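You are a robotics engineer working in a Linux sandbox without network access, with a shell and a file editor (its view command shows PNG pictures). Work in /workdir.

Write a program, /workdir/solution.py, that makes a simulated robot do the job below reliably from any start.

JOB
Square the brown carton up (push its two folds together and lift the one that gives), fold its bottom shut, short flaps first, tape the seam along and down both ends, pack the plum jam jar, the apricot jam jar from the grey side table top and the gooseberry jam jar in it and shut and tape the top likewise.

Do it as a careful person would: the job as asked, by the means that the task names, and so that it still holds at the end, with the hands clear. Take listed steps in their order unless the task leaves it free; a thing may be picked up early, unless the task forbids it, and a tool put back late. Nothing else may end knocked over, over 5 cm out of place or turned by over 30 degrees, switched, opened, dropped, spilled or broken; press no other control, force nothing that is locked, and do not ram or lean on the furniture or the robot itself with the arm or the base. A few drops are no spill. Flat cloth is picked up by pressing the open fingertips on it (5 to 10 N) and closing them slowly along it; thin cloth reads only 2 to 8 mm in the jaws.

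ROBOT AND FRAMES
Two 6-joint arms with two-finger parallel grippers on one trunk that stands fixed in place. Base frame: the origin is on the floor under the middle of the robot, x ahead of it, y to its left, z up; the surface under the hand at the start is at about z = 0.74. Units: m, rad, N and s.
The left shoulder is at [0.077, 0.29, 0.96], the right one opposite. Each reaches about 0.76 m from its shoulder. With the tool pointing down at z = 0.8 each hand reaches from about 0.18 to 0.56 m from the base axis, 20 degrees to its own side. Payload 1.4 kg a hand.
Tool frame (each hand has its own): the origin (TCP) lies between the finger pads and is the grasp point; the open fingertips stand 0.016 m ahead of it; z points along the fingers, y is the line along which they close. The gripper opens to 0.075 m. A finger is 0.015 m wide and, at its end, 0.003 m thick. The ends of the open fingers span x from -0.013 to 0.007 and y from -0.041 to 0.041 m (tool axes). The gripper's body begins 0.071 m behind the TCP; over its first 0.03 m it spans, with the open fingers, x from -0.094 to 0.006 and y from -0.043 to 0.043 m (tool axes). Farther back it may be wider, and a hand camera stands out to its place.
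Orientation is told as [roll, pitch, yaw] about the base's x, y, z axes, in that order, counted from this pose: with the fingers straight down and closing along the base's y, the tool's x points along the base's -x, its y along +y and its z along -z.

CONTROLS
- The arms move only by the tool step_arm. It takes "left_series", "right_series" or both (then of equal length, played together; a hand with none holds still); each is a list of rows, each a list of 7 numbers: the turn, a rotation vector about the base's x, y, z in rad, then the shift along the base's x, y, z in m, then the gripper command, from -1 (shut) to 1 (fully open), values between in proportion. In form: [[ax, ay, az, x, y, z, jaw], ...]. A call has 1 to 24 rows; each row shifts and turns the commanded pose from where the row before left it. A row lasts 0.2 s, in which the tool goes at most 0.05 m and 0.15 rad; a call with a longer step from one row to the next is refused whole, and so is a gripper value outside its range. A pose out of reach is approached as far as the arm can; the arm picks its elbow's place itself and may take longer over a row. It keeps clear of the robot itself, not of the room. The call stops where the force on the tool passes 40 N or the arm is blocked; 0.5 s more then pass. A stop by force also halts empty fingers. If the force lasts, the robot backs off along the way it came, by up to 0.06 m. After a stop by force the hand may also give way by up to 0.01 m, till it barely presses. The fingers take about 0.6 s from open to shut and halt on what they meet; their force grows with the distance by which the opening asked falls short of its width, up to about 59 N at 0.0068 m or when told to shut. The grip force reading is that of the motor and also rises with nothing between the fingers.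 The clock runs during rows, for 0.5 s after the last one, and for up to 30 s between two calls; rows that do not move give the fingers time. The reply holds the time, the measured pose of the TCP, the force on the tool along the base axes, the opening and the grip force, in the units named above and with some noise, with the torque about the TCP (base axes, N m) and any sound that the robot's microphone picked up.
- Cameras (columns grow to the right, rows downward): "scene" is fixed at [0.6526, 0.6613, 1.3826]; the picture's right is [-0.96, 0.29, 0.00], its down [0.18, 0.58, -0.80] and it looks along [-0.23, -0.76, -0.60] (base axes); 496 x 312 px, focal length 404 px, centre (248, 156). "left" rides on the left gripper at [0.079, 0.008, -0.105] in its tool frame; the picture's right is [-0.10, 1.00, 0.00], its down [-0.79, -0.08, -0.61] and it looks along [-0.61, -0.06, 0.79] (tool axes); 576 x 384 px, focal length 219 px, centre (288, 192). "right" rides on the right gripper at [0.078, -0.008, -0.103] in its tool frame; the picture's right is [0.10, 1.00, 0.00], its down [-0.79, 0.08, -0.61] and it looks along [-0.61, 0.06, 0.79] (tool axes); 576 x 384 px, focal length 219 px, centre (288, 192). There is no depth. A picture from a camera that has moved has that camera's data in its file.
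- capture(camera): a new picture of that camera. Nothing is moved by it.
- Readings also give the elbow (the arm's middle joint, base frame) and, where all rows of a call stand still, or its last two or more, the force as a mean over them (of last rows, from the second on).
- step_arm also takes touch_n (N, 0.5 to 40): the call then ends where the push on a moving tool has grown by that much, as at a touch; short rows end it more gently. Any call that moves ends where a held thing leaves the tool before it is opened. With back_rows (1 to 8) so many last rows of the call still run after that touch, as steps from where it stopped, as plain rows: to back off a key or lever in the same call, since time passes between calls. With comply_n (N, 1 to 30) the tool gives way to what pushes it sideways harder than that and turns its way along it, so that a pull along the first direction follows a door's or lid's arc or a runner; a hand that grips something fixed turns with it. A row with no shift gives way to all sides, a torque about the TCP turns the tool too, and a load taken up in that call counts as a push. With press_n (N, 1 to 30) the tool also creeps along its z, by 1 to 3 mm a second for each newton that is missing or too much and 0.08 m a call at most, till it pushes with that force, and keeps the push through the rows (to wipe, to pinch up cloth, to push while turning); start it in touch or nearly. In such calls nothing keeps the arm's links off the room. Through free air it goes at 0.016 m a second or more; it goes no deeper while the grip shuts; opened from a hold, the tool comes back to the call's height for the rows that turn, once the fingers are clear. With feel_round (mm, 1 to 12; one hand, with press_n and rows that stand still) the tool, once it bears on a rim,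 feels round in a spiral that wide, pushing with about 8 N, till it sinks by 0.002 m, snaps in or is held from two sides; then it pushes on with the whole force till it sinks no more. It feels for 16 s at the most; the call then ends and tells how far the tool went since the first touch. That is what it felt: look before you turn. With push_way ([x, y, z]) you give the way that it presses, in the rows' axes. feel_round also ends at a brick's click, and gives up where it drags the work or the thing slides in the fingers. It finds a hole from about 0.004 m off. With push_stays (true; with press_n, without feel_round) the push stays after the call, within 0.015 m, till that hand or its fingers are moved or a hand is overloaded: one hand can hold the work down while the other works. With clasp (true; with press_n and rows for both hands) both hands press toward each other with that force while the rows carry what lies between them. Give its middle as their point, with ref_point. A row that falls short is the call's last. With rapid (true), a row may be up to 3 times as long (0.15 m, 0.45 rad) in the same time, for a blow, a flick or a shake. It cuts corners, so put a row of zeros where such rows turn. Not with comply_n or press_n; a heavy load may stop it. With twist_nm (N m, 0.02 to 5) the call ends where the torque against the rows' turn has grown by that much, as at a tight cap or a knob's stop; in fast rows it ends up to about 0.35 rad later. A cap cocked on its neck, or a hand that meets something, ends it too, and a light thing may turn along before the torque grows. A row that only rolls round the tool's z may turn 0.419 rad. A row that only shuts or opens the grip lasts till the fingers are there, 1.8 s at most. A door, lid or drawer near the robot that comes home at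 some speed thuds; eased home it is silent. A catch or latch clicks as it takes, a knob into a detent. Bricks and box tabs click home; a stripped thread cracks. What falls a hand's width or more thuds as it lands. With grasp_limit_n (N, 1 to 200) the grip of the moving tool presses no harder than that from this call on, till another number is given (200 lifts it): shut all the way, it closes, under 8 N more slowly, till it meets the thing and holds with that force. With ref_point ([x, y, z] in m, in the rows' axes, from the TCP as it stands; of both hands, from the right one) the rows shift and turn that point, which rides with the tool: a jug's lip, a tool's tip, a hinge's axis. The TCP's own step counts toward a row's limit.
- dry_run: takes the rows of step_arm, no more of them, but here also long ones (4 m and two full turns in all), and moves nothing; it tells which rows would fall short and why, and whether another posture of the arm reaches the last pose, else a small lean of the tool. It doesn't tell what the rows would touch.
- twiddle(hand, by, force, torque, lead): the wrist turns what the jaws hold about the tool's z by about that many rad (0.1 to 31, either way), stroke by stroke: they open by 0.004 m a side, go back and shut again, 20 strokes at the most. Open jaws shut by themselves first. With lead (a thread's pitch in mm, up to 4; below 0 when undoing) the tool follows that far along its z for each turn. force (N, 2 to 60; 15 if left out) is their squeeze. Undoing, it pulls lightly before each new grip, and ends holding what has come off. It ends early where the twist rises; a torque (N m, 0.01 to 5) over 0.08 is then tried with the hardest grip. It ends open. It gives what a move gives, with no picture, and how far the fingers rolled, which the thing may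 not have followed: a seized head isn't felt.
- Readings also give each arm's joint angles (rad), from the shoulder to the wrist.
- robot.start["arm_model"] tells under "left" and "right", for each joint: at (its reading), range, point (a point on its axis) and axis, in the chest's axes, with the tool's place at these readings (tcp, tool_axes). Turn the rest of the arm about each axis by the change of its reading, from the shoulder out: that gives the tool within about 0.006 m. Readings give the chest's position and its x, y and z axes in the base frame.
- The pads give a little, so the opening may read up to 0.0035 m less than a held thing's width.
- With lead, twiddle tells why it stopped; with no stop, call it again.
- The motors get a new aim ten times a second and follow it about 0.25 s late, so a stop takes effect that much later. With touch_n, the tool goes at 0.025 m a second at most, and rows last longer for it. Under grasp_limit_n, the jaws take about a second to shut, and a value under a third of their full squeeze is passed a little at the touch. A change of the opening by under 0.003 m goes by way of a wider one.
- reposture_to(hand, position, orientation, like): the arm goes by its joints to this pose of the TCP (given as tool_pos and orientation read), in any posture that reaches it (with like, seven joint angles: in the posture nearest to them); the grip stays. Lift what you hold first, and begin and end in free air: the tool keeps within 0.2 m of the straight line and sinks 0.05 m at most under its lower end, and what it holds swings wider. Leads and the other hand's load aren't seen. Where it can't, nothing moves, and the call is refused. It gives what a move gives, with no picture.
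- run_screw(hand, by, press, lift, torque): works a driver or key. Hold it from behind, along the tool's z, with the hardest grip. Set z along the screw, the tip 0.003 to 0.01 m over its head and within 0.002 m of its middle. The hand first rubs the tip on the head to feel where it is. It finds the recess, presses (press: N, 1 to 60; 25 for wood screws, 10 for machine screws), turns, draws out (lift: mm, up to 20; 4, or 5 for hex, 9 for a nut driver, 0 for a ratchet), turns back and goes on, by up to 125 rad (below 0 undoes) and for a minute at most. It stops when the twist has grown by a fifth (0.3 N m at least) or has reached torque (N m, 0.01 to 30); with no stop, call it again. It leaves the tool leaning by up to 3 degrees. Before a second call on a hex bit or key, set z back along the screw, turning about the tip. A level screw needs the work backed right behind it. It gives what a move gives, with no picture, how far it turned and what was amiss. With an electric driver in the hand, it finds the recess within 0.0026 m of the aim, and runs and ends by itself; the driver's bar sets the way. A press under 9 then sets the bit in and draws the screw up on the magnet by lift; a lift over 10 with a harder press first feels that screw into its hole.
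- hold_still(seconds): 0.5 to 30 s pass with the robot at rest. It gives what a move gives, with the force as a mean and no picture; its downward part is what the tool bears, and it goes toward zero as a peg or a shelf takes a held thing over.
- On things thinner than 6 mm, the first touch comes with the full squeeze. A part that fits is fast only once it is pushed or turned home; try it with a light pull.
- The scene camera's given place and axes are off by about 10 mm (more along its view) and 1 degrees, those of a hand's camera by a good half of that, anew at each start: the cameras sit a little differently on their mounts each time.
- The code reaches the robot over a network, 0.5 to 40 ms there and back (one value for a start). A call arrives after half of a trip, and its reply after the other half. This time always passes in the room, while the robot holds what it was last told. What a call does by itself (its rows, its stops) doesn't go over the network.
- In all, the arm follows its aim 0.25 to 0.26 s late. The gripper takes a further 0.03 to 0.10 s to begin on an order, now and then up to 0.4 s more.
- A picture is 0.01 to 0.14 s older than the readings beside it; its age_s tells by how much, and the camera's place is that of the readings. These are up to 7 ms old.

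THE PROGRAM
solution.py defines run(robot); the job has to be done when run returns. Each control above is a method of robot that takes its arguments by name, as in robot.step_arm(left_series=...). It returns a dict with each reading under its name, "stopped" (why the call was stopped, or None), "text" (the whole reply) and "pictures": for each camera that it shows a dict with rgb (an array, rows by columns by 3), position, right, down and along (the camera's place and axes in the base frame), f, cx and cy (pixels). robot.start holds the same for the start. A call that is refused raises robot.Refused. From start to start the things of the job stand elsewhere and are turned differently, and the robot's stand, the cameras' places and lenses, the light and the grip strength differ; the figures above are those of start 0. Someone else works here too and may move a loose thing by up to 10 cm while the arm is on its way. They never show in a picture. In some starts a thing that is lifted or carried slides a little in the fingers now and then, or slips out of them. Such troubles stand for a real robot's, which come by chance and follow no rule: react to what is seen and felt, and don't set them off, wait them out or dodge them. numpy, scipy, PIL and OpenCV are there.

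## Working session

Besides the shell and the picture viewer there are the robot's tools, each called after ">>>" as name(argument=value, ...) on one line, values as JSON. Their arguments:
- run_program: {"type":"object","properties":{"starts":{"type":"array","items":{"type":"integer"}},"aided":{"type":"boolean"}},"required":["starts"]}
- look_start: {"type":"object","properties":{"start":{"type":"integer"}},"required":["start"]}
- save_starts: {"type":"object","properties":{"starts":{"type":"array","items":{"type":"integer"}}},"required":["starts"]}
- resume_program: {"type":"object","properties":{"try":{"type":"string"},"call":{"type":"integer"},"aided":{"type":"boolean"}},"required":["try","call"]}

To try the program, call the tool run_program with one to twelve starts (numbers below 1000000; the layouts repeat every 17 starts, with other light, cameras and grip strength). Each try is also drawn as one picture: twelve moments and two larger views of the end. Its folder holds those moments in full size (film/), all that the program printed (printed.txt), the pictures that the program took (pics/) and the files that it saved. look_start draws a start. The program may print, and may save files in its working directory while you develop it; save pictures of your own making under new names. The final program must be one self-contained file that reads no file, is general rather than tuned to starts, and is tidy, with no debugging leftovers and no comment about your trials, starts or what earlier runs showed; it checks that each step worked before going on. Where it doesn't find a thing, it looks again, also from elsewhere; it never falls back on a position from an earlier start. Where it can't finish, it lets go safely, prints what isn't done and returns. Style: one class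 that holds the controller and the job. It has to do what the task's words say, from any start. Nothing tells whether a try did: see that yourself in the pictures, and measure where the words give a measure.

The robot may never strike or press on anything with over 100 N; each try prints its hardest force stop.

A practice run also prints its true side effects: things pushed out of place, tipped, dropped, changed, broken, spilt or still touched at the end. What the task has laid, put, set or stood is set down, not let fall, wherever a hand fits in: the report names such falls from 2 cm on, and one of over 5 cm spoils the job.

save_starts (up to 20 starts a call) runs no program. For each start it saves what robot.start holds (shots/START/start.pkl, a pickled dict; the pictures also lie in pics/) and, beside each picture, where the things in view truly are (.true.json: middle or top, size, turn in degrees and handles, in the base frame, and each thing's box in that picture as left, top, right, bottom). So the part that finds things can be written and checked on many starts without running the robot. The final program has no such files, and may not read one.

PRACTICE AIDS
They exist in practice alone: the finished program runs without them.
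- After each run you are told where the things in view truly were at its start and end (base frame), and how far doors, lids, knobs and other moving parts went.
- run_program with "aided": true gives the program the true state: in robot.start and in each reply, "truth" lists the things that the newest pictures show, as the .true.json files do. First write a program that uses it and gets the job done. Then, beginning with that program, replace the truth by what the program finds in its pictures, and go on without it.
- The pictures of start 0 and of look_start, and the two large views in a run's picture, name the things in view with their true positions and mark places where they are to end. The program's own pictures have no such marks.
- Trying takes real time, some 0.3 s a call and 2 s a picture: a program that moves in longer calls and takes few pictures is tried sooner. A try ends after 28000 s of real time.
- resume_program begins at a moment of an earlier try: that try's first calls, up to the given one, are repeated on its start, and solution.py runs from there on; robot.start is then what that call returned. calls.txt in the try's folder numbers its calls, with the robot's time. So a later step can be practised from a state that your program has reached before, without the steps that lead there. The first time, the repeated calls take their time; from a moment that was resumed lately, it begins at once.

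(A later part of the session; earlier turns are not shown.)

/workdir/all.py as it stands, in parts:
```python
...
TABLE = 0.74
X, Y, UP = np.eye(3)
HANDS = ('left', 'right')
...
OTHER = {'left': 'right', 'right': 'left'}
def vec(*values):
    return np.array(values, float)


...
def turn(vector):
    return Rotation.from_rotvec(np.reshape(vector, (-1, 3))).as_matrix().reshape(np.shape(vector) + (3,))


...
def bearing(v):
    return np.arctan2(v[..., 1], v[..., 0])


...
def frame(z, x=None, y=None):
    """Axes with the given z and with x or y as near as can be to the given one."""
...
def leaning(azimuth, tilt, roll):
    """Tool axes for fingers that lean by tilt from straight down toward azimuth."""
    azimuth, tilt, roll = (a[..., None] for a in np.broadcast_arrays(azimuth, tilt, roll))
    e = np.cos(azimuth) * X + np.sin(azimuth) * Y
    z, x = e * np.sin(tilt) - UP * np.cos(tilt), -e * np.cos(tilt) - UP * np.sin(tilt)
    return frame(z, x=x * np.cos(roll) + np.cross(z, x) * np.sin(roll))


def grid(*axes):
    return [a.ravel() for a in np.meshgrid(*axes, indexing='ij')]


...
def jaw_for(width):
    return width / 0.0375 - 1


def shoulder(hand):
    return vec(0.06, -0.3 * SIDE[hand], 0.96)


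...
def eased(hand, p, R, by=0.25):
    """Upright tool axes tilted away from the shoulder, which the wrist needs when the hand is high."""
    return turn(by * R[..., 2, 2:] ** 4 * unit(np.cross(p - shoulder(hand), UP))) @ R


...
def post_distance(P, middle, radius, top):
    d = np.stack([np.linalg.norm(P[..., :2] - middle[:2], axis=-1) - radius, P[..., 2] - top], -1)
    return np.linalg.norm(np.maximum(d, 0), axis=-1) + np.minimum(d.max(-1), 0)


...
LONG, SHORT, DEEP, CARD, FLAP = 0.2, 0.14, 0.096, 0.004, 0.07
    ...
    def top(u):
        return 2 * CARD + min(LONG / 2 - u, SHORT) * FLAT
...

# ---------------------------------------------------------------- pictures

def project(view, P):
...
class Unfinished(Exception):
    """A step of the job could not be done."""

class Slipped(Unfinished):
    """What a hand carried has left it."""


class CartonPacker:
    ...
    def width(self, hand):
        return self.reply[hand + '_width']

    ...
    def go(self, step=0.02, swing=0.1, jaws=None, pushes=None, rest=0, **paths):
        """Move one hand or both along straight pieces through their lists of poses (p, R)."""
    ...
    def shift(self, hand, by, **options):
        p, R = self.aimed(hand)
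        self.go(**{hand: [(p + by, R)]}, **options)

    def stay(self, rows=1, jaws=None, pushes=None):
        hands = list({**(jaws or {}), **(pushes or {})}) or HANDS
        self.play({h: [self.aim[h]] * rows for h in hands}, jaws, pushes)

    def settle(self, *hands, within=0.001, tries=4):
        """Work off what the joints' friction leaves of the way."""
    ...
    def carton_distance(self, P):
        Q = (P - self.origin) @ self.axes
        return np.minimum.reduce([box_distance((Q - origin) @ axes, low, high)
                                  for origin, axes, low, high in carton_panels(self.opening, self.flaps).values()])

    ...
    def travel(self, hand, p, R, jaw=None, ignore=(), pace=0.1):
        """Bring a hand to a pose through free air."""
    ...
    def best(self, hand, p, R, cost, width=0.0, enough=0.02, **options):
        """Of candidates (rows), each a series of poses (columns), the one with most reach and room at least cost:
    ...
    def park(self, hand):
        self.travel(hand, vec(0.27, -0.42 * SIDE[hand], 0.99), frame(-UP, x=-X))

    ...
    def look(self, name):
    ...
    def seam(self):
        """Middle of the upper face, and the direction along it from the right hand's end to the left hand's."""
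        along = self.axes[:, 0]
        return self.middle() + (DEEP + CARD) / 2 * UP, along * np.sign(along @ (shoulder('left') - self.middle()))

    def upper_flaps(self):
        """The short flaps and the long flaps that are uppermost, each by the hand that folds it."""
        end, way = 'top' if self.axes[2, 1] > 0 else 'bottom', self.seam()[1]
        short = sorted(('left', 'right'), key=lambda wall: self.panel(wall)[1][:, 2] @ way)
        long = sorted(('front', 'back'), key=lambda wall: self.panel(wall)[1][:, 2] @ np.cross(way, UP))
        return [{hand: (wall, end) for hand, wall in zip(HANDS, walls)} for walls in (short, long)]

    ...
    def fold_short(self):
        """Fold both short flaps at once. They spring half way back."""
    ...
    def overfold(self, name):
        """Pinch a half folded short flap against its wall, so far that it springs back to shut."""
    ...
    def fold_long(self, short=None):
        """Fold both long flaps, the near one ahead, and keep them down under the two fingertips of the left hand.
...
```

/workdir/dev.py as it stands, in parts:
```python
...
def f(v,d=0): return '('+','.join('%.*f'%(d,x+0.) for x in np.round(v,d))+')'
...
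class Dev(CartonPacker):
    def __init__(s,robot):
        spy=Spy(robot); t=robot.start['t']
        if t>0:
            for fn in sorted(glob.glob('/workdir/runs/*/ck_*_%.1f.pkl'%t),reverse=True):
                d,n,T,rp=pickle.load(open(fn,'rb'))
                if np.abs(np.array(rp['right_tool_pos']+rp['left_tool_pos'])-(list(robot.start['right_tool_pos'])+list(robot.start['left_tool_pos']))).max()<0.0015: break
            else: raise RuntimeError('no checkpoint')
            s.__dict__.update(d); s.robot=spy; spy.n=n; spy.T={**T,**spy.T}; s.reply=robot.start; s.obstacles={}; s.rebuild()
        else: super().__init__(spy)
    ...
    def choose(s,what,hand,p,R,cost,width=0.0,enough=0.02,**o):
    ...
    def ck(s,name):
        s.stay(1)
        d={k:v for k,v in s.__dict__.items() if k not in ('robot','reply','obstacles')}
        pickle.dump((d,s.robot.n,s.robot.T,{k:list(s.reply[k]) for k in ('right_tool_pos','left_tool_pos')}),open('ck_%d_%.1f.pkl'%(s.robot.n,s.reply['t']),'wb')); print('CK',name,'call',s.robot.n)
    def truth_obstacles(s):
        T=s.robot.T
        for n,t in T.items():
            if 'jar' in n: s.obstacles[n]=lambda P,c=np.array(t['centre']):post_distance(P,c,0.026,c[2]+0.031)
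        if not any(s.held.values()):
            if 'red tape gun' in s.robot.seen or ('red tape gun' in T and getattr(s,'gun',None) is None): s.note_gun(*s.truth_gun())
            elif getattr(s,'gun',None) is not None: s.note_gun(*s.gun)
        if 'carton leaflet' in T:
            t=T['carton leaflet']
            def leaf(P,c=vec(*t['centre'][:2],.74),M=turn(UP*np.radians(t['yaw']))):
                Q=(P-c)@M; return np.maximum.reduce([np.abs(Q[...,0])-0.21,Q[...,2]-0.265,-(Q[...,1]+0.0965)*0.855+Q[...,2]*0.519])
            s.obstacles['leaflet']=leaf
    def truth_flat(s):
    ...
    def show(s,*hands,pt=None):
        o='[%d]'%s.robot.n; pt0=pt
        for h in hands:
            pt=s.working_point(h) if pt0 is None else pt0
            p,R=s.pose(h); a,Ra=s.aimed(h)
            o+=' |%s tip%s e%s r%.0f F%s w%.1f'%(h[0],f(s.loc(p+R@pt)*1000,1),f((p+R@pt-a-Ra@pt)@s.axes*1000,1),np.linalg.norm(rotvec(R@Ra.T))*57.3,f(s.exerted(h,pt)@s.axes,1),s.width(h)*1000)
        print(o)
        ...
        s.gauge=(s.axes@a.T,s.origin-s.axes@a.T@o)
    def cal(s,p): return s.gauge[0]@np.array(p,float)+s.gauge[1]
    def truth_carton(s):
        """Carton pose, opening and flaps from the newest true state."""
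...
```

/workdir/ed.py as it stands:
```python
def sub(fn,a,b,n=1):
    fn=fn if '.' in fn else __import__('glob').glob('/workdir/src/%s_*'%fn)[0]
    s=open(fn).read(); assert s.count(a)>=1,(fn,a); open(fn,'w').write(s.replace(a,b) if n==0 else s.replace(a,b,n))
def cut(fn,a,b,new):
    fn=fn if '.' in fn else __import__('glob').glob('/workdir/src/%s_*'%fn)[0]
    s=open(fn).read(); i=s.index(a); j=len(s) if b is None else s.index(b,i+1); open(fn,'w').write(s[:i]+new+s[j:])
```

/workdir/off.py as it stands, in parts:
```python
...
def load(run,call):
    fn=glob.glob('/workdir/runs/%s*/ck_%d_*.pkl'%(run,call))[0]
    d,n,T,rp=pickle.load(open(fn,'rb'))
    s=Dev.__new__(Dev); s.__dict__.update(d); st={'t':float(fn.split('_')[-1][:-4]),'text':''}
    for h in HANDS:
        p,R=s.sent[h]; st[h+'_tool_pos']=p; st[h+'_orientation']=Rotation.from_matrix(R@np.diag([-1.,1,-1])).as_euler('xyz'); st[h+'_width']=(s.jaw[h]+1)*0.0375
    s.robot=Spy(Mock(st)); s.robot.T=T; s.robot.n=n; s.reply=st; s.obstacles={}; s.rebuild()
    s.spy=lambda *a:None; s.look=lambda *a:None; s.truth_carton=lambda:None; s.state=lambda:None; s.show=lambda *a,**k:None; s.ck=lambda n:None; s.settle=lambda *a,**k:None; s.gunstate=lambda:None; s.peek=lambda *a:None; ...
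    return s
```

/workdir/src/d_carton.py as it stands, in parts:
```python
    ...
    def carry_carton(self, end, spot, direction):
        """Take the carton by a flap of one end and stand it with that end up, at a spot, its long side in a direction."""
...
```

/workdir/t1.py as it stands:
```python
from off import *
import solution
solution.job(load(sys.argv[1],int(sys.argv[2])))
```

```bash
cd /workdir; python3 - <<'E'
from ed import *
sub('b','''# ---------------------------------------------------------------- pictures
''','''# ---------------------------------------------------------------- the jars

JARS = ('plum', 'apricot', 'gooseberry')
JAR_RADIUS, JAR_HEIGHT = 0.0255, 0.062

# Places in the carton, in the order of packing: along the seam, across it, and the way the hand's camera points.
# They leave one end free, so that its flap can be folded deep.
SLOTS = ((0.068, 0.014, 0.0), (0.0, 0.014, 0.0), (0.041, -0.04, np.pi / 2))


# ---------------------------------------------------------------- pictures
''')
open('src/g_jars.py','w').write('''
    # ------------------------------------------------------------ the jars

    def note_jar(self, name, foot):
        self.jars[name] = foot
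        self.obstacles[name] = lambda P: post_distance(P, foot, JAR_RADIUS, foot[2] + JAR_HEIGHT)

    def jar_grips(self, hand, feet, tilt, height):
        """Poses over and round jars at some feet, with level jaws: the number of the foot, places, axes and cost."""
        k, askew = grid(np.arange(len(feet)), np.arange(-0.9, 0.91, 0.3) * (1 if tilt else 2))
        R = leaning(bearing(feet[k] - shoulder(hand)) + askew, tilt, 0)
        return k, feet[k, None] + (height + vec(0.055, 0))[:, None] * UP, R[:, None], 0.2 * np.abs(askew)

    def plan_take(self, hand, name, tilt, height):
        _, p, R, cost = self.jar_grips(hand, self.jars[name][None], tilt, height)
        score, i = self.best(hand, p, R, cost, 0.075, 0.012, ignore=[name, 'arm'])
        return score, None if i is None else (p[i], R[i, 0])

    def take_jar(self, hand, name, tilt, height):
        (above, around), R = self.plan_take(hand, name, tilt, height)[1]
        self.travel(hand, above, R, jaw=1.0)
        self.go(**{hand: [(around, R)]}, step=0.012)
        self.settle(hand, within=0.002)
        self.stay(5, jaws={hand: -1.0}); self.show(hand)
        middle = (JAR_HEIGHT / 2 - height) * R[2]
        self.held[hand] = {'weight': 1.5, 'middle': middle, 'point': -height * R[2], 'balls': np.array([(*middle, 0.036)])}
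        del self.obstacles[name]
        self.go(**{hand: [(above, R)]}, step=0.012); self.show(hand)

    def release_jar(self, hand, name, foot, width):
        self.held[hand] = None
        self.stay(2, jaws={hand: -1.0}); self.show(hand)
        self.stay(3, jaws={hand: jaw_for(width)})
        self.note_jar(name, foot)

    def move_jar(self, name, spots, costs):
        """Stand a jar on the best of some spots."""
        plans = []
        for hand, (tilt, height) in product(HANDS, ((0.0, 0.045), (0.4, 0.043), (0.7, 0.04), (0.9, 0.04), (1.05, 0.043))):
            score, take = self.plan_take(hand, name, tilt, height)
            if take:
                k, p, R, cost = self.jar_grips(hand, spots, tilt, height)
                more, i = self.best(hand, p, R, cost + costs[k], 0.075, ignore=[name, 'arm'])
                if i is not None:
                    plans.append((score + more - 0.3 * tilt, hand, tilt, height, spots[k[i]], p[i], R[i, 0]))
        if not plans:
            raise Unfinished(f'the {name} jar is out of reach')
        score, hand, tilt, height, spot, (above, around), R = max(plans, key=lambda plan: plan[0]); print('move',name,hand,tilt,f(self.jars[name],3),f(spot,3),'%.2f'%score)
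        self.park(OTHER[hand])
        self.take_jar(hand, name, tilt, height)
        self.travel(hand, above, R, pace=0.07)
        self.go(**{hand: [(around, R)]}, step=0.008)
        self.release_jar(hand, name, spot, 0.075)
        self.go(**{hand: [(above, R)]})

    def free_spots(self, name):
        """Places on the table where a jar has room."""
        origin, axes, low, high = self.table
        spots = origin + np.transpose(grid(*(np.arange(a + 0.05, b - 0.05, 0.025) for a, b in zip(low, high)), [0.0])) @ axes.T
        middles = spots + 0.03 * UP
        room = [distance(middles) for other, distance in self.obstacles.items() if other != name] + [self.carton_distance(middles)]
        return spots[np.min(room, 0) > 0.055]

    def plan_packing(self, slot):
        """How high to hold a jar, and poses that take it over the flaps and down into its slot."""
        (top, way), (along, aside, facing) = self.seam(), slot
        across = np.cross(way, UP)
        foot = vec(*top[:2], TABLE + 2 * CARD) + along * way + aside * across
        inside = foot + 0.3 * (vec(*top[:2], foot[2]) + 0.02 * way - foot)
        height, ease, askew = grid((0.056, 0.061, 0.066), (0.1, 0.2, 0.3), (-0.1, 0, 0.1))
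        feet = np.array([inside + 0.177 * UP, inside + 0.13 * UP, inside + 0.09 * UP, foot + 0.045 * UP, foot])
        R = frame(-UP, x=turn((facing + askew)[:, None] * UP) @ way)[:, None]
        R = eased('right', feet, R, (ease[:, None] * vec(1, 0.4, 0, 0, 0))[..., None])
        p = feet + height[:, None, None] * R[..., 2] * -1
        i = self.choose('the inside of the carton', 'right', p, R, 30 * height + ease + np.abs(askew), 0.06, 0.008, ignore=['arm'])
        return height[i], list(zip(p[i], R[i])), foot

    def pack_jar(self, name, slot):
        height, path, foot = self.plan_packing(slot); print('pack',name,height)
        if self.plan_take('right', name, 0.0, height)[1] is None:
            spots = self.free_spots(name)
            reach = np.linalg.norm((spots - shoulder('right'))[:, :2], axis=1)
            spots = spots[(reach > 0.28) & (reach < 0.47)]
            tight = np.min([distance(spots + 0.03 * UP) for distance in (*self.obstacles.values(), self.carton_distance)], 0)
            self.move_jar(name, spots, np.linalg.norm(spots - self.jars[name], axis=1) - 12 * np.minimum(tight, 0.1)); self.refind(name)
        self.park('left')
        self.take_jar('right', name, 0.0, height)
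        self.travel('right', *path[0], pace=0.07)
        self.settle('right', within=0.002)
        self.go(right=path[1:-1], step=0.01)
        self.settle('right', within=0.0015); self.show('right')
        self.go(right=path[-1:], step=0.007)
        self.release_jar('right', name, foot, 0.06)
        self.go(right=path[-2:0:-1], step=0.015)
''')
sub('dev.py',"if 'jar' in n: s.obstacles[n]=lambda P,c=np.array(t['centre']):post_distance(P,c,0.026,c[2]+0.031)","if 'jar' in n and (n in s.robot.seen or n.split()[0] not in s.jars): s.note_jar(n.split()[0],s.cal(t['centre'])-0.031*UP)\n        for n,p in s.jars.items(): s.note_jar(n,p)")
sub('dev.py',"    def cal(s,p): return s.gauge[0]@np.array(p,float)+s.gauge[1]","    gauge=(np.eye(3),np.zeros(3))\n    def cal(s,p): return s.gauge[0]@np.array(p,float)+s.gauge[1]\n    def refind(s,name):\n        old=s.jars[name]; s.look('right'); s.look('left'); s.look('scene'); t=s.robot.T[name+' jam jar']; s.note_jar(name,s.cal(t['centre'])-0.031*UP); print('     jar',name,f((s.jars[name]-old)*1000),t.get('tilt'),t['name'] in s.robot.seen)")
sub('dev.py',"            s.obstacles['leaflet']=leaf","            s.obstacles['leaflet']=leaf; M=turn(UP*np.radians(t['yaw']+180)); s.table=vec(*t['centre'][:2],.74),M,vec(-0.44,-0.1),vec(0.9 if t['yaw']<-100 else 0.42,0.47)")
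sub('dev.py',"s.__dict__.update(d); s.robot=spy","s.jars={}; s.__dict__.update(d); s.robot=spy")
sub('off.py',"s.__dict__.update(d); st","s.jars={}; s.__dict__.update(d); st")
sub('off.py',"s.spy=lambda","s.refind=lambda *a:None; s.spy=lambda")
E
cat > solution.py <<'E'
import sys; sys.path.insert(0,'/workdir')
from dev import *
def job(s):
    s.truth_obstacles(); s.look('right'); s.truth_carton()
    s.carry_carton('top',vec(0.47,-0.08),np.radians(150)); s.park('right'); s.look('right'); s.truth_carton()
    for n,slot in zip(JARS,SLOTS):
        s.pack_jar(n,slot); s.refind(n); s.truth_carton()
    s.park('right'); s.ck('packed')
def run(robot): job(Dev(robot))
E
time python3 t1.py 060 366; python3 -c "
import pickle,glob
d,n,T,rp=pickle.load(open(glob.glob('runs/060*/ck_*')[0],'rb')); print(T['carton leaflet'], T['plum jam jar'])"
```

```text
carry right 1.79 front (-0.175,0.400,0.000,0.008)
{'name': 'carton leaflet', 'centre': [0.683, 0.099, 0.873], 'size': [0.42, 0.193, 0.265], 'yaw': -85.0, 'tilt': 0, 'foot_top_z': [0.74, 1.005]} {'name': 'plum jam jar', 'centre': [0.389, 0.307, 0.771], 'size': [0.051, 0.051, 0.062], 'yaw': 109.0, 'tilt': 0, 'foot_top_z': [0.74, 0.802]}Traceback (most recent call last):
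  File "/workdir/t1.py", line 3, in <module>
    solution.job(load(sys.argv[1],int(sys.argv[2])))
    ~~~~~~~~~~~~^^^^^^^^^^^^^^^^^^^^^^^^^^^^^^^^^^^^
  File "/workdir/solution.py", line 7, in job
    s.pack_jar(n,slot); s.refind(n); s.truth_carton()
    ~~~~~~~~~~^^^^^^^^
  File "/workdir/all.py", line 1264, in pack_jar
    height, path, foot = self.plan_packing(slot); print('pack',name,height)
                         ~~~~~~~~~~~~~~~~~^^^^^^
  File "/workdir/all.py", line 1257, in plan_packing
    R = frame(-UP, x=turn((facing + askew)[:, None] * UP) @ way)[:, None]
        ~~~~~^^^^^^^^^^^^^^^^^^^^^^^^^^^^^^^^^^^^^^^^^^^^^^^^^^^
  File "/workdir/all.py", line 53, in frame
    return np.stack([x, np.cross(z, x), z], -1)
           ~~~~~~~~^^^^^^^^^^^^^^^^^^^^^^^^^^^^
    raise ValueError('all input arrays must have the same shape')
ValueError: all input arrays must have the same shape

real	0m1.760s
user	0m1.437s
sys	0m0.145s
```

```bash
cd /workdir; python3 - <<'E'
from ed import *
sub('a',"return np.stack([x, np.cross(z, x), z], -1)","return np.stack(np.broadcast_arrays(x, np.cross(z, x), z), -1)")
E
time python3 t1.py 060 366 2>&1 | grep -v "^ *[~^]*$"
```

```text
carry right 1.79 front (-0.175,0.400,0.000,0.008)
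pack plum 0.056
move plum left 0.0 (0.390,0.300,0.740) (0.281,0.099,0.740) 4.17
pack apricot 0.056
move apricot left 0.4 (0.596,0.372,0.740) (0.309,0.076,0.740) 3.81
pack gooseberry 0.056
move gooseberry left 0.0 (0.344,0.396,0.740) (0.281,0.099,0.740) 4.10
real	0m3.474s
user	0m3.445s
sys	0m0.137s
```

>>> resume_program(try="060_start2", call=366, aided=true)

```text
start 2: the program crashed; ended at 823 s after 94 calls; force stops 0; side effects: none; picture: runs/061_start2/film.png
truly, at the start (base frame, m): plum jam jar middle [0.383, 0.275, 0.771], turned 109.0 degrees; brown carton inside top [0.395, 0.121, 0.813], turned -103.0 degrees; apricot jam jar middle [0.593, 0.385, 0.771], turned 123.0 degrees; gooseberry jam jar middle [0.34, 0.402, 0.771], turned 23.0 degrees; brown carton back bottom flap middle [0.323, -0.006, 0.751], turned to 0.0 degrees (shut 90.0, open 0.0); brown carton right bottom flap middle [0.32, -0.036, 0.744], turned to -0.0 degrees (shut 90.0, open 0.0); brown carton back wall middle [0.404, -0.025, 0.751], turned to 178.0 degrees (shut 90.0, open 0.0); brown carton right wall middle [0.398, -0.055, 0.744], turned to 2.0 degrees (shut 90.0, open 0.0); brown carton front bottom flap middle [0.355, 0.13, 0.742], turned to 0.0 degrees (shut 90.0, open 0.0); brown carton left bottom flap middle [0.365, 0.158, 0.748], turned to 0.0 degrees (shut 90.0, open 0.0); brown carton back top flap middle [0.486, -0.044, 0.751], turned to 0.0 degrees (shut 90.0, open 0.0); brown carton right top flap middle [0.475, -0.073, 0.744], turned to -0.0 degrees (shut 90.0, open 0.0); brown carton left wall middle [0.443, 0.14, 0.748], turned to 2.0 degrees (shut 90.0, open 0.0); brown carton front top flap middle [0.518, 0.092, 0.742], turned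 to 0.0 degrees (shut 90.0, open 0.0); brown carton left top flap middle [0.521, 0.122, 0.748], turned to 0.0 degrees (shut 90.0, open 0.0); red tape gun middle [0.439, -0.239, 0.769], turned 8.0 degrees
truly, at the end (base frame, m): brown carton middle [0.446, -0.136, 0.79], turned 151.0 degrees; plum jam jar middle [0.369, 0.055, 0.771], turned 68.0 degrees; apricot jam jar middle [0.482, -0.063, 0.775], turned -17.0 degrees; gooseberry jam jar middle [0.362, 0.286, 0.771], turned 12.0 degrees; red tape gun middle [0.374, -0.308, 0.769], turned -89.0 degrees; brown carton right top flap middle [0.39, -0.024, 0.87], turned to 1.2 degrees (shut 90.0, open 0.0); brown carton right wall middle [0.39, -0.023, 0.79], turned to 88.1 degrees (shut 90.0, open 0.0); brown carton back top flap middle [0.511, -0.009, 0.874], turned to 0.9 degrees (shut 90.0, open 0.0); brown carton back wall middle [0.511, -0.008, 0.79], turned to 91.9 degrees (shut 90.0, open 0.0); brown carton front top flap middle [0.447, -0.136, 0.874], turned to 1.4 degrees (shut 90.0, open 0.0); carton leaflet middle [0.683, 0.099, 0.873], turned -85.0 degrees; brown carton left top flap middle [0.568, -0.121, 0.87], turned to 1.1 degrees (shut 90.0, open 0.0); brown carton left wall middle [0.568, -0.121, 0.79], turned to 88.1 degrees (shut 90.0, open 0.0)
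truly, parts that move: brown carton back bottom flap turns from 90 (shut) to 0 (open) degrees: 0 at the start, 0 to 90.3 on the way, 90.2 at the end; brown carton right bottom flap turns from 90 (shut) to 0 (open) degrees: -0 at the start, -0 to 90.3 on the way, 90 at the end; brown carton back wall turns from 90 (shut) to 0 (open) degrees: 178 at the start, 91.9 to 178 on the way, 91.9 at the end; brown carton right wall turns from 90 (shut) to 0 (open) degrees: 2 at the start, 2 to 88.1 on the way, 88.1 at the end; brown carton front bottom flap turns from 90 (shut) to 0 (open) degrees: 0 at the start, 0 to 90.4 on the way, 90.3 at the end; brown carton left bottom flap turns from 90 (shut) to 0 (open) degrees: 0 at the start, 0 to 93.1 on the way, 90.5 at the end; brown carton back top flap turns from 90 (shut) to 0 (open) degrees: 0 at the start, -0.7 to 4.7 on the way, 0.9 at the end; brown carton right top flap turns from 90 (shut) to 0 (open) degrees: -0 at the start, -0 to 1.5 on the way, 1.2 at the end
F(0.2,-0.4,0.1) w49.8
[424] |l tip(-122.8,2.6,529.0) e(-0.9,-2.0,-0.9) r1 F(0.4,-0.9,0.4) w49.8
[428] |l tip(-248.0,-16.0,129.0) e(-0.2,5.3,-2.0) r1 F(3.0,-8.4,-1.2) w49.8
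     jar apricot (-1,2,0) 0 True
[441] |r tip(-255.8,-6.2,138.3) e(0.0,-0.5,-0.5) r0 F(-0.2,-0.8,0.3) w49.7
[442] |r tip(-256.1,2.3,135.2) e(1.3,-2.1,-1.1) r0 F(0.0,1.2,-0.2) w49.7
[444] |r tip(-2.1,1.9,86.8) e(0.3,-0.9,-1.1) r0 F(0.0,-0.4,0.2) w49.7
[446] |r tip(1.3,-1.3,84.2) e(0.6,-4.0,-3.7) r1 F(-0.1,1.4,0.1) w49.7
     jar apricot (-4,-3,-4) 0 True
     truth 12 res 1.2 moved (0,0,0) (0.0,0.0,0.0) open 88.1 fb:90 rb:90 bb:90 lb:90
pack gooseberry 0.056
move gooseberry left 0.0 (0.344,0.396,0.740) (0.281,0.099,0.740) 3.74
[458] |l tip(-349.5,-22.5,425.1) e(0.5,-0.7,-0.4) r0 F(-0.1,-0.1,0.2) w50.1
[459] |l tip(-351.0,3.9,421.6) e(1.0,-0.3,-1.7) r0 F(-0.1,-0.9,0.2) w50.1
   [460] STOP stopped in row 10 (left hand): the held thing left the tool; the commanded pose is now the measured one
      gaps left {} (0.20,0.42,1.89,0.84,1.53,0.01)
Traceback (most recent call last):
  File "solution.py", line 9, in run
    def run(robot): job(Dev(robot))
                    ~~~^^^^^^^^^^^^
  File "solution.py", line 7, in job
    s.pack_jar(n,slot); s.refind(n); s.truth_carton()
    ~~~~~~~~~~^^^^^^^^
  File "/workdir/all.py", line 1270, in pack_jar
    self.move_jar(name, spots, np.linalg.norm(spots - self.jars[name], axis=1) - 12 * np.minimum(tight, 0.1)); self.refind(name)
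    ~~~~~~~~~~~~~^^^^^^^^^^^^^^^^^^^^^^^^^^^^^^^^^^^^^^^^^^^^^^^^^^^^^^^^^^^^^^^^^^^^^^^^^^^^^^^^^^^^^^^^^^^^
  File "/workdir/all.py", line 1236, in move_jar
    self.travel(hand, above, R, pace=0.07)
    ~~~~~~~~~~~^^^^^^^^^^^^^^^^^^^^^^^^^^^
  File "/workdir/all.py", line 599, in travel
    self.play({hand: track}, {hand: jaw})
    ~~~~~~~~~^^^^^^^^^^^^^^^^^^^^^^^^^^^^
  File "/workdir/all.py", line 441, in play
    self.send(goals)
    ~~~~~~~~~^^^^^^^
  File "/workdir/dev.py", line 30, in send
    try: super().send(goals)
         ~~~~~~~~~~~~^^^^^^^
  File "/workdir/all.py", line 462, in send
    raise (Slipped if slipped else Unfinished)(f'a move was cut short: {why}')
dev.Slipped: a move was cut short: stopped in row 10 (left hand): the held thing left the tool; the commanded pose is now the measured one
```

```bash
cd /workdir; head -32 runs/061_start2/printed.txt; sed -n '395,412p;458,462p' runs/061_start2/calls.txt | cut -c1-200
```

```text
     truth 7 res 0.7 moved (0,0,0) (0.0,0.0,0.0) open 88.1 fb:90 rb:90 bb:90 lb:93
carry right 1.79 front (-0.175,0.400,0.000,0.008)
     truth 5 res 0.7 moved (0,-2,0) (0.3,-0.2,0.0) open 88.1 fb:90 rb:90 bb:90 lb:93
pack plum 0.056
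move plum left 0.0 (0.390,0.300,0.740) (0.281,0.099,0.740) 4.17
[384] |l tip(-259.4,-24.3,366.0) e(0.2,-0.5,-0.4) r0 F(-0.1,-0.1,0.2) w50.1
[385] |l tip(-262.5,1.1,363.8) e(-0.3,-1.0,-1.3) r0 F(0.0,0.0,0.2) w50.1
[388] |l tip(-252.6,-21.2,133.9) e(0.4,1.0,-2.2) r0 F(0.1,-2.2,0.2) w50.1
     jar plum (-2,2,0) 0 True
[399] |r tip(-258.4,-12.1,137.5) e(-1.5,-1.0,-2.3) r0 F(0.3,1.5,0.0) w0.0
[400] |r tip(-259.3,11.6,141.1) e(-0.8,7.7,3.7) r1 F(-0.2,-3.7,0.2) w0.0
[406] |r tip(-70.8,1.1,87.9) e(-0.4,-1.0,-0.1) r0 F(0.0,-0.3,-0.2) w0.0
[408] |r tip(-67.8,-5.7,85.3) e(-0.5,-2.8,-2.3) r0 F(0.0,0.9,-0.2) w0.0
     jar plum (-55,85,-8) 0 True
     truth 12 res 1.2 moved (-1,0,0) (-0.3,0.3,-0.3) open 88.1 fb:90 rb:90 bb:90 lb:90
pack apricot 0.061
move apricot left 0.4 (0.596,0.372,0.740) (0.281,0.099,0.740) 3.39
[423] |l tip(-116.9,-21.6,538.1) e(-0.2,-0.7,0.8) r0 F(0.2,-0.4,0.1) w49.8
[424] |l tip(-122.8,2.6,529.0) e(-0.9,-2.0,-0.9) r1 F(0.4,-0.9,0.4) w49.8
[428] |l tip(-248.0,-16.0,129.0) e(-0.2,5.3,-2.0) r1 F(3.0,-8.4,-1.2) w49.8
     jar apricot (-1,2,0) 0 True
[441] |r tip(-255.8,-6.2,138.3) e(0.0,-0.5,-0.5) r0 F(-0.2,-0.8,0.3) w49.7
[442] |r tip(-256.1,2.3,135.2) e(1.3,-2.1,-1.1) r0 F(0.0,1.2,-0.2) w49.7
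[444] |r tip(-2.1,1.9,86.8) e(0.3,-0.9,-1.1) r0 F(0.0,-0.4,0.2) w49.7
[446] |r tip(1.3,-1.3,84.2) e(0.6,-4.0,-3.7) r1 F(-0.1,1.4,0.1) w49.7
     jar apricot (-4,-3,-4) 0 True
     truth 12 res 1.2 moved (0,0,0) (0.0,0.0,0.0) open 88.1 fb:90 rb:90 bb:90 lb:90
pack gooseberry 0.056
move gooseberry left 0.0 (0.344,0.396,0.740) (0.281,0.099,0.740) 3.74
[458] |l tip(-349.5,-22.5,425.1) e(0.5,-0.7,-0.4) r0 F(-0.1,-0.1,0.2) w50.1
[459] |l tip(-351.0,3.9,421.6) e(1.0,-0.3,-1.7) r0 F(-0.1,-0.9,0.2) w50.1
   [460] STOP stopped in row 10 (left hand): the held thing left the tool; the commanded pose is now the measured one
395 712.3 s capture
396 715.7 s step_arm
397 720.5 s step_arm
398 722.0 s step_arm
399 724.0 s step_arm
400 725.6 s step_arm
401 729.4 s step_arm
402 730.2 s step_arm
403 730.9 s step_arm
404 731.6 s step_arm
405 735.2 s step_arm
406 736.0 s step_arm
407 737.9 s step_arm
408 738.9 s step_arm
409 740.4 s step_arm
410 742.9 s step_arm
411 743.7 s step_arm
412 743.7 s capture
458 818.9 s step_arm
459 820.5 s step_arm
460 823.0 s step_arm
```

View /workdir/runs/061_start2/film.png

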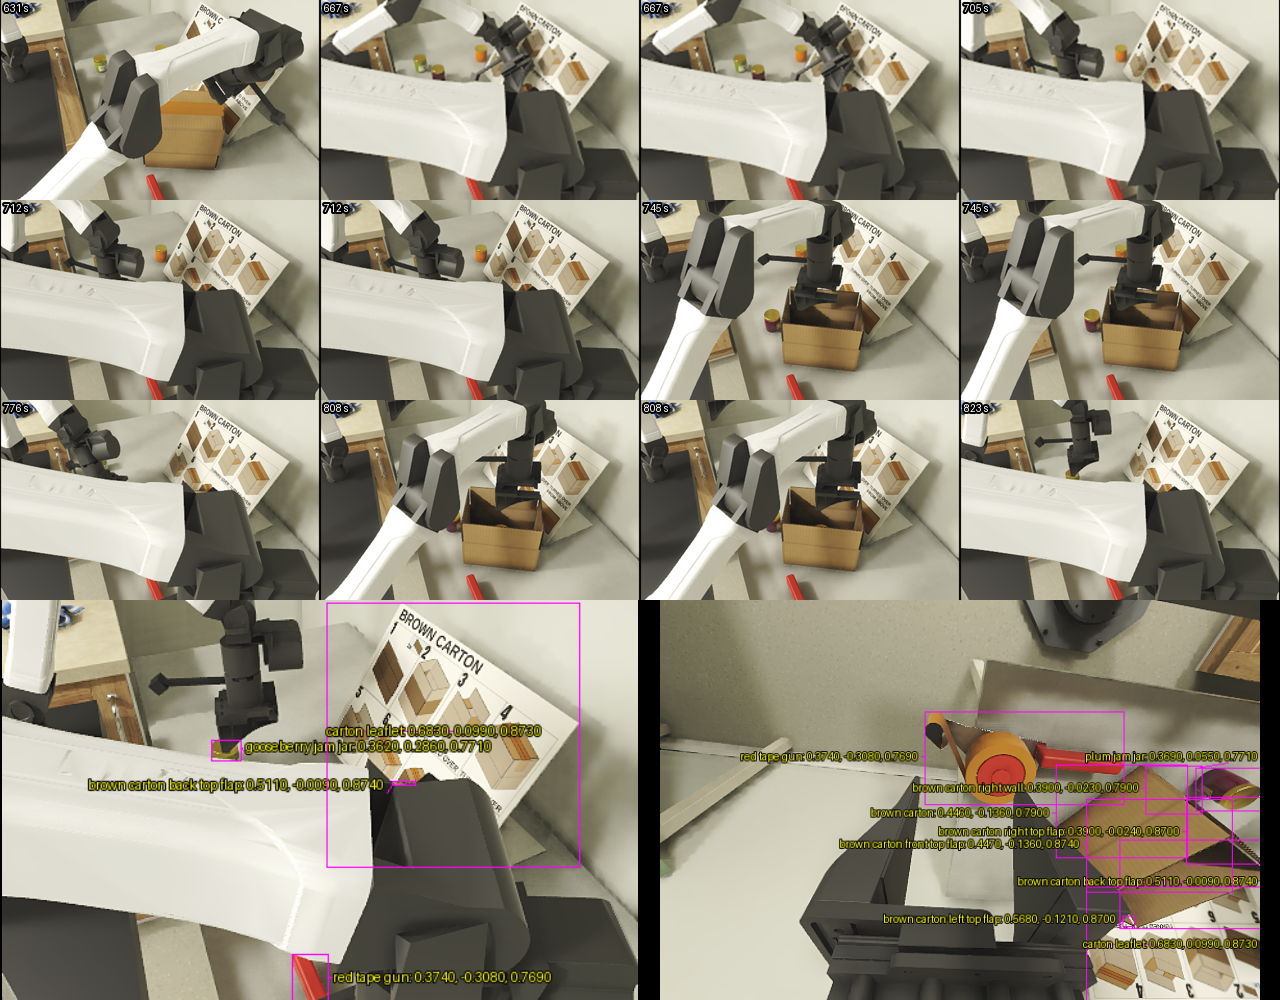

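```bash
cd /workdir; python3 - <<'E'
from ed import *
sub('c','''class Slipped(Unfinished):
    """What a hand carried has left it."""''','''class Slipped(Unfinished):
    """A thing is not where the hand had it or went for it."""''')
cut('g',"        (above, around), R = self.plan_take(hand","        middle = (JAR",'''        """Go for a jar, make sure from above that it still stands there, and lift it."""
        for _ in range(3):
            take = self.plan_take(hand, name, tilt, height)[1]
            if take is None:
                break
            self.travel(hand, take[0][0], take[1], jaw=1.0)
            if self.refind_jar(name, hand) < 0.012:
                break
        take = self.plan_take(hand, name, tilt, height)[1]
        if take is None:
            raise Slipped(f'the {name} jar has been moved')
        (above, around), R = take
        self.travel(hand, above, R)
        self.go(**{hand: [(around, R)]}, step=0.012)
        self.settle(hand, within=0.002)
        self.stay(5, jaws={hand: -1.0}); self.show(hand)
        if abs(self.width(hand) - 0.05) > 0.004:
            self.go(**{hand: [(around, R), (above, R)]}, jaws={hand: 1.0})
            raise Slipped(f'the fingers missed the {name} jar')
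''')
sub('g',"'weight': 1.5","'weight': 1.0")
sub('g',"; self.refind(name)","")
sub('dev.py',"    def refind(s,name):\n        old=s.jars[name]; s.look('right'); s.look('left'); s.look('scene');","    def refind_jar(s,name,hand):\n        old=s.jars[name]; s.look(hand);")
sub('dev.py',"t['name'] in s.robot.seen)","t['name'] in s.robot.seen); return np.linalg.norm(s.jars[name]-old)")
sub('off.py',"s.refind=lambda *a:None","s.refind_jar=lambda *a:0; s.width=lambda h:0.05 if s.jaw[h]==-1 and getattr(s,'fake',1) and sys._getframe(1).f_code.co_name=='take_jar' else s.reply[h+'_width']")
E
cat > solution.py <<'E'
import sys; sys.path.insert(0,'/workdir')
from dev import *
def job(s):
    s.truth_obstacles(); s.look('right'); s.truth_carton()
    s.carry_carton('top',vec(0.47,-0.08),np.radians(150)); s.park('right'); s.look('right'); s.truth_carton()
    for n,slot in zip(JARS,SLOTS):
        for k in range(4):
            try: s.pack_jar(n,slot); break
            except Slipped as e:
                print(e)
                for h in HANDS:
                    if s.held[h]: s.held[h]=None; s.shift(h,0.04*UP,jaws={h:1.0}); s.refind_jar(n,h)
        s.refind_jar(n,'right'); s.truth_carton()
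    s.park('right'); s.ck('packed')
    short,long=s.upper_flaps()
    s.fold_short(); s.park('left'); s.look('right'); s.truth_carton(); s.ck('short')
    s.overfold(short['right']); s.look('right'); s.truth_carton(); s.ck('over')
    s.fold_long(short['left']); s.ck('long')
def run(robot): job(Dev(robot))
E
time python3 t1.py 060 366 2>&1 | grep -v "^ *[~^]*$"
```

```text
carry right 1.79 front (-0.175,0.400,0.000,0.008)
pack plum 0.056
move plum left 0.0 (0.390,0.300,0.740) (0.281,0.099,0.740) 4.17
pack apricot 0.056
move apricot left 0.4 (0.596,0.372,0.740) (0.309,0.076,0.740) 3.81
pack gooseberry 0.056
move gooseberry left 0.0 (0.344,0.396,0.740) (0.281,0.099,0.740) 4.10
stroke right ('left', 'top') (0.0,0.5,1.0)
stroke left ('right', 'top') (0.6,0.3,1.0)
pinch 0.2 1 0.1
stroke left ('back', 'top') (0.0,-0.8,-1.0)
stroke right ('front', 'top') (0.5,-0.2,1.0)
steep 0.44999999999970375
real	0m6.104s
user	0m5.694s
sys	0m0.329s
```

>>> resume_program(try="060_start2", call=366, aided=true)

```text
start 2: the program crashed; ended at 1023 s after 201 calls; force stops 0; side effects: jam carton right top is still touched; picture: runs/062_start2/film.png
truly, at the start (base frame, m): plum jam jar middle [0.383, 0.275, 0.771], turned 109.0 degrees; brown carton inside top [0.395, 0.121, 0.813], turned -103.0 degrees; apricot jam jar middle [0.593, 0.385, 0.771], turned 123.0 degrees; gooseberry jam jar middle [0.34, 0.402, 0.771], turned 23.0 degrees; brown carton back bottom flap middle [0.323, -0.006, 0.751], turned to 0.0 degrees (shut 90.0, open 0.0); brown carton right bottom flap middle [0.32, -0.036, 0.744], turned to -0.0 degrees (shut 90.0, open 0.0); brown carton back wall middle [0.404, -0.025, 0.751], turned to 178.0 degrees (shut 90.0, open 0.0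); brown carton right wall middle [0.398, -0.055, 0.744], turned to 2.0 degrees (shut 90.0, open 0.0); brown carton front bottom flap middle [0.355, 0.13, 0.742], turned to 0.0 degrees (shut 90.0, open 0.0); brown carton left bottom flap middle [0.365, 0.158, 0.748], turned to 0.0 degrees (shut 90.0, open 0.0); brown carton back top flap middle [0.486, -0.044, 0.751], turned to 0.0 degrees (shut 90.0, open 0.0); brown carton right top flap middle [0.475, -0.073, 0.744], turned to -0.0 degrees (shut 90.0, open 0.0); brown carton left wall middle [0.443, 0.14, 0.748], turned to 2.0 degrees (shut 90.0, open 0.0); brown carton front top flap middle [0.518, 0.092, 0.742], turned to 0.0 degrees (shut 90.0, open 0.0); brown carton left top flap middle [0.521, 0.122, 0.748], turned to 0.0 degrees (shut 90.0, open 0.0); red tape gun middle [0.439, -0.239, 0.769], turned 8.0 degrees
truly, at the end (base frame, m): brown carton middle [0.441, -0.133, 0.79], turned 152.0 degrees; apricot jam jar middle [0.478, -0.061, 0.775], turned -63.0 degrees; brown carton right top flap middle [0.416, -0.037, 0.83], turned to 95.9 degrees (shut 90.0, open 0.0); brown carton right wall middle [0.384, -0.021, 0.79], turned to 88.1 degrees (shut 90.0, open 0.0); brown carton back top flap middle [0.506, -0.005, 0.874], turned to 0.4 degrees (shut 90.0, open 0.0); brown carton back wall middle [0.506, -0.005, 0.79], turned to 91.9 degrees (shut 90.0, open 0.0); brown carton left top flap middle [0.531, -0.102, 0.833], turned to 91.5 degrees (shut 90.0, open 0.0); brown carton front top flap middle [0.442, -0.133, 0.874], turned to 1.3 degrees (shut 90.0, open 0.0); brown carton left wall middle [0.563, -0.118, 0.79], turned to 88.1 degrees (shut 90.0, open 0.0); carton leaflet middle [0.683, 0.099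, 0.873], turned -85.0 degrees; red tape gun middle [0.374, -0.308, 0.769], turned -89.0 degrees
truly, parts that move: brown carton back bottom flap turns from 90 (shut) to 0 (open) degrees: 0 at the start, 0 to 90.2 on the way, 90 at the end; brown carton right bottom flap turns from 90 (shut) to 0 (open) degrees: -0 at the start, -0 to 90 on the way, 89.8 at the end; brown carton back wall turns from 90 (shut) to 0 (open) degrees: 178 at the start, 91.9 to 178 on the way, 91.9 at the end; brown carton right wall turns from 90 (shut) to 0 (open) degrees: 2 at the start, 2 to 88.1 on the way, 88.1 at the end; brown carton front bottom flap turns from 90 (shut) to 0 (open) degrees: 0 at the start, 0 to 90.3 on the way, 90.2 at the end; brown carton left bottom flap turns from 90 (shut) to 0 (open) degrees: 0 at the start, 0 to 90.5 on the way, 90.5 at the end; brown carton back top flap turns from 90 (shut) to 0 (open) degrees: 0 at the start, 0 to 1.5 on the way, 0.4 at the end; brown carton right top flap turns from 90 (shut) to 0 (open) degrees: -0 at the start, -0 to 109.2 on the way, 95.9 at the end
,-0.3) r1 F(0.2,-0.7,0.1) w49.7
[505] |r tip(-42.6,3.7,34.8) e(0.8,1.0,0.9) r0 F(0.2,-1.2,0.1) w49.7
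[507] |r tip(-43.5,-2.9,36.7) e(-0.4,-0.6,-0.2) r0 F(0.1,-0.1,0.1) w49.7
     jar gooseberry (0,1,-1) 0 True
     truth 11 res 0.8 moved (0,0,0) (-0.1,0.0,0.0) open 88.1 fb:90 rb:89 bb:90 lb:90
CK packed call 513
stroke right ('left', 'top') (0.0,0.5,1.0)
stroke left ('right', 'top') (0.6,0.3,1.0)
     bb:90 fb:90 lb:90 lt:4 lw:88 rb:89 rt:7 | F (0,0,0) 151.0 90 
     bb:90 lb:90 lt:31 lw:88 rb:89 rt:38 | F (0,0,0) 151.0 90 
     bb:90 lb:90 lt:79 lw:88 rb:89 rt:92 | F (0,0,0) 151.0 90 
     truth 7 res 0.7 moved (0,0,0) (0.0,0.0,-0.1) open 88.1 fb:90 rb:89 bb:90 rt:57 lb:90 lt:49
CK short call 547
pinch 0.2 1 0.1
     truth 8 res 1.0 moved (-5,3,0) (0.1,0.1,0.1) open 88.1 fb:90 rb:89 bb:90 rt:56 lb:90 lt:91
CK over call 564
stroke left ('back', 'top') (0.0,-0.8,-1.0)
stroke right ('front', 'top') (0.5,-0.2,1.0)
   [567] STOP stopped in row 3 (left hand): the arm was blocked (hand on something outside); the commanded pose is now the measured one
      gaps left {'trunk': 45, 'plum': 27, 'apricot': 36, 'gooseberry': 36, 'carton': -5} (0.75,0.52,1.95,-0.19,1.70,0.20)
Traceback (most recent call last):
  File "solution.py", line 19, in run
    def run(robot): job(Dev(robot))
                    ~~~^^^^^^^^^^^^
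  File "solution.py", line 18, in job
    s.fold_long(short['left']); s.ck('long')
    ~~~~~~~~~~~^^^^^^^^^^^^^^^
  File "/workdir/all.py", line 1056, in fold_long
    self.stay(3, pushes={'left': -16 * UP - 2.5 * across}); self.show('left')
    ~~~~~~~~~^^^^^^^^^^^^^^^^^^^^^^^^^^^^^^^^^^^^^^^^^^^^^
  File "/workdir/all.py", line 489, in stay
    self.play({h: [self.aim[h]] * rows for h in hands}, jaws, pushes)
    ~~~~~~~~~^^^^^^^^^^^^^^^^^^^^^^^^^^^^^^^^^^^^^^^^^^^^^^^^^^^^^^^^
  File "/workdir/all.py", line 441, in play
    self.send(goals)
    ~~~~~~~~~^^^^^^^
  File "/workdir/dev.py", line 30, in send
    try: super().send(goals)
         ~~~~~~~~~~~~^^^^^^^
  File "/workdir/all.py", line 462, in send
    raise (Slipped if slipped else Unfinished)(f'a move was cut short: {why}')
dev.Unfinished: a move was cut short: stopped in row 3 (left hand): the arm was blocked (hand on something outside); the commanded pose is now the measured one
```

```bash
cd /workdir; grep -v "tip(" runs/062_start2/printed.txt | head -30; cat runs/062_start2/log.txt | head -20
```

```text
     truth 5 res 0.6 moved (0,0,0) (-0.1,0.1,-0.1) open 88.1 fb:90 rb:90 bb:90 lb:93
carry right 1.79 front (-0.174,0.400,0.000,0.008)
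     truth 4 res 0.6 moved (-1,-2,1) (0.2,0.0,0.1) open 88.1 fb:90 rb:90 bb:90 lb:93
pack plum 0.056
move plum left 0.0 (0.390,0.300,0.740) (0.281,0.099,0.740) 4.17
     jar plum (0,0,0) 0 True
     jar plum (81,-50,0) 0 True
the plum jar has been moved
pack plum 0.056
move plum left 0.7 (0.362,0.049,0.740) (0.292,-0.026,0.740) 3.75
     jar plum (0,0,0) 0 True
     jar plum (-2,-1,0) 0 True
     jar plum (2,0,-1) 0 True
     truth 12 res 1.1 moved (0,1,0) (-0.2,0.1,-0.3) open 88.1 fb:90 rb:89 bb:90 lb:90
pack apricot 0.061
move apricot left 0.4 (0.596,0.372,0.740) (0.309,0.076,0.740) 3.81
     jar apricot (0,0,0) 0 True
   [438] STOP stopped in row 5 (left hand): the held thing left the tool; the commanded pose is now the measured one
      gaps left {'leaflet': 33} (-0.15,1.00,0.90,0.85,1.66,0.30)
a move was cut short: stopped in row 5 (left hand): the held thing left the tool; the commanded pose is now the measured one
     jar apricot (-2,-5,0) 0 True
pack apricot 0.061
move apricot left 0.4 (0.594,0.367,0.740) (0.309,0.076,0.740) 3.75
     jar apricot (0,0,0) 0 True
     jar apricot (-3,4,0) 0 True
     jar apricot (-2,-3,-4) 0 True
     truth 12 res 1.1 moved (0,0,0) (0.0,0.0,0.0) open 88.1 fb:90 rb:89 bb:90 lb:90
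pack gooseberry 0.056
move gooseberry left 0.0 (0.344,0.396,0.740) (0.281,0.099,0.740) 4.10
     jar gooseberry (0,0,0) 0 True
    1 l 0>3(0.2,-1.1,2.2) r 0>1(1.1,-1.2,0.0)
    2 l 6>7(0.0,-0.4,2.3) r 6>6(1.0,-1.2,1.2)
    3 l 13>10(0.3,-0.9,3.3) r 13>10(0.5,-0.6,2.2)
    4 l 20>16(0.1,-1.6,5.1) r 20>16(0.6,-0.7,3.6)
    5 l 28>25(0.1,-1.8,6.5) r 28>20(0.9,-1.4,4.7)
    5 l 28>26(0.1,-2.0,7.5) r 28>23(0.9,-1.0,5.3)
    6 l 37>38(0.0,-0.5,5.9) r 37>34(0.9,-1.1,5.7)
    7 l 47>49(0.2,0.3,5.3) r 47>50(0.4,0.4,5.1)
    8 l 58>61(0.2,1.1,5.5) r 58>58(0.4,0.0,5.1)
    9 l 70>76(0.0,1.5,5.0) r 70>71(0.6,0.1,5.1)
    10 l 80>89(-0.1,2.2,4.5) r 80>80(0.8,0.2,5.4)
    11 l 90>100(-0.1,1.8,3.7) r 90>91(0.5,0.8,4.8)
    12 l 99>106(-0.1,2.2,3.6) r 99>100(1.0,0.8,4.8)
```

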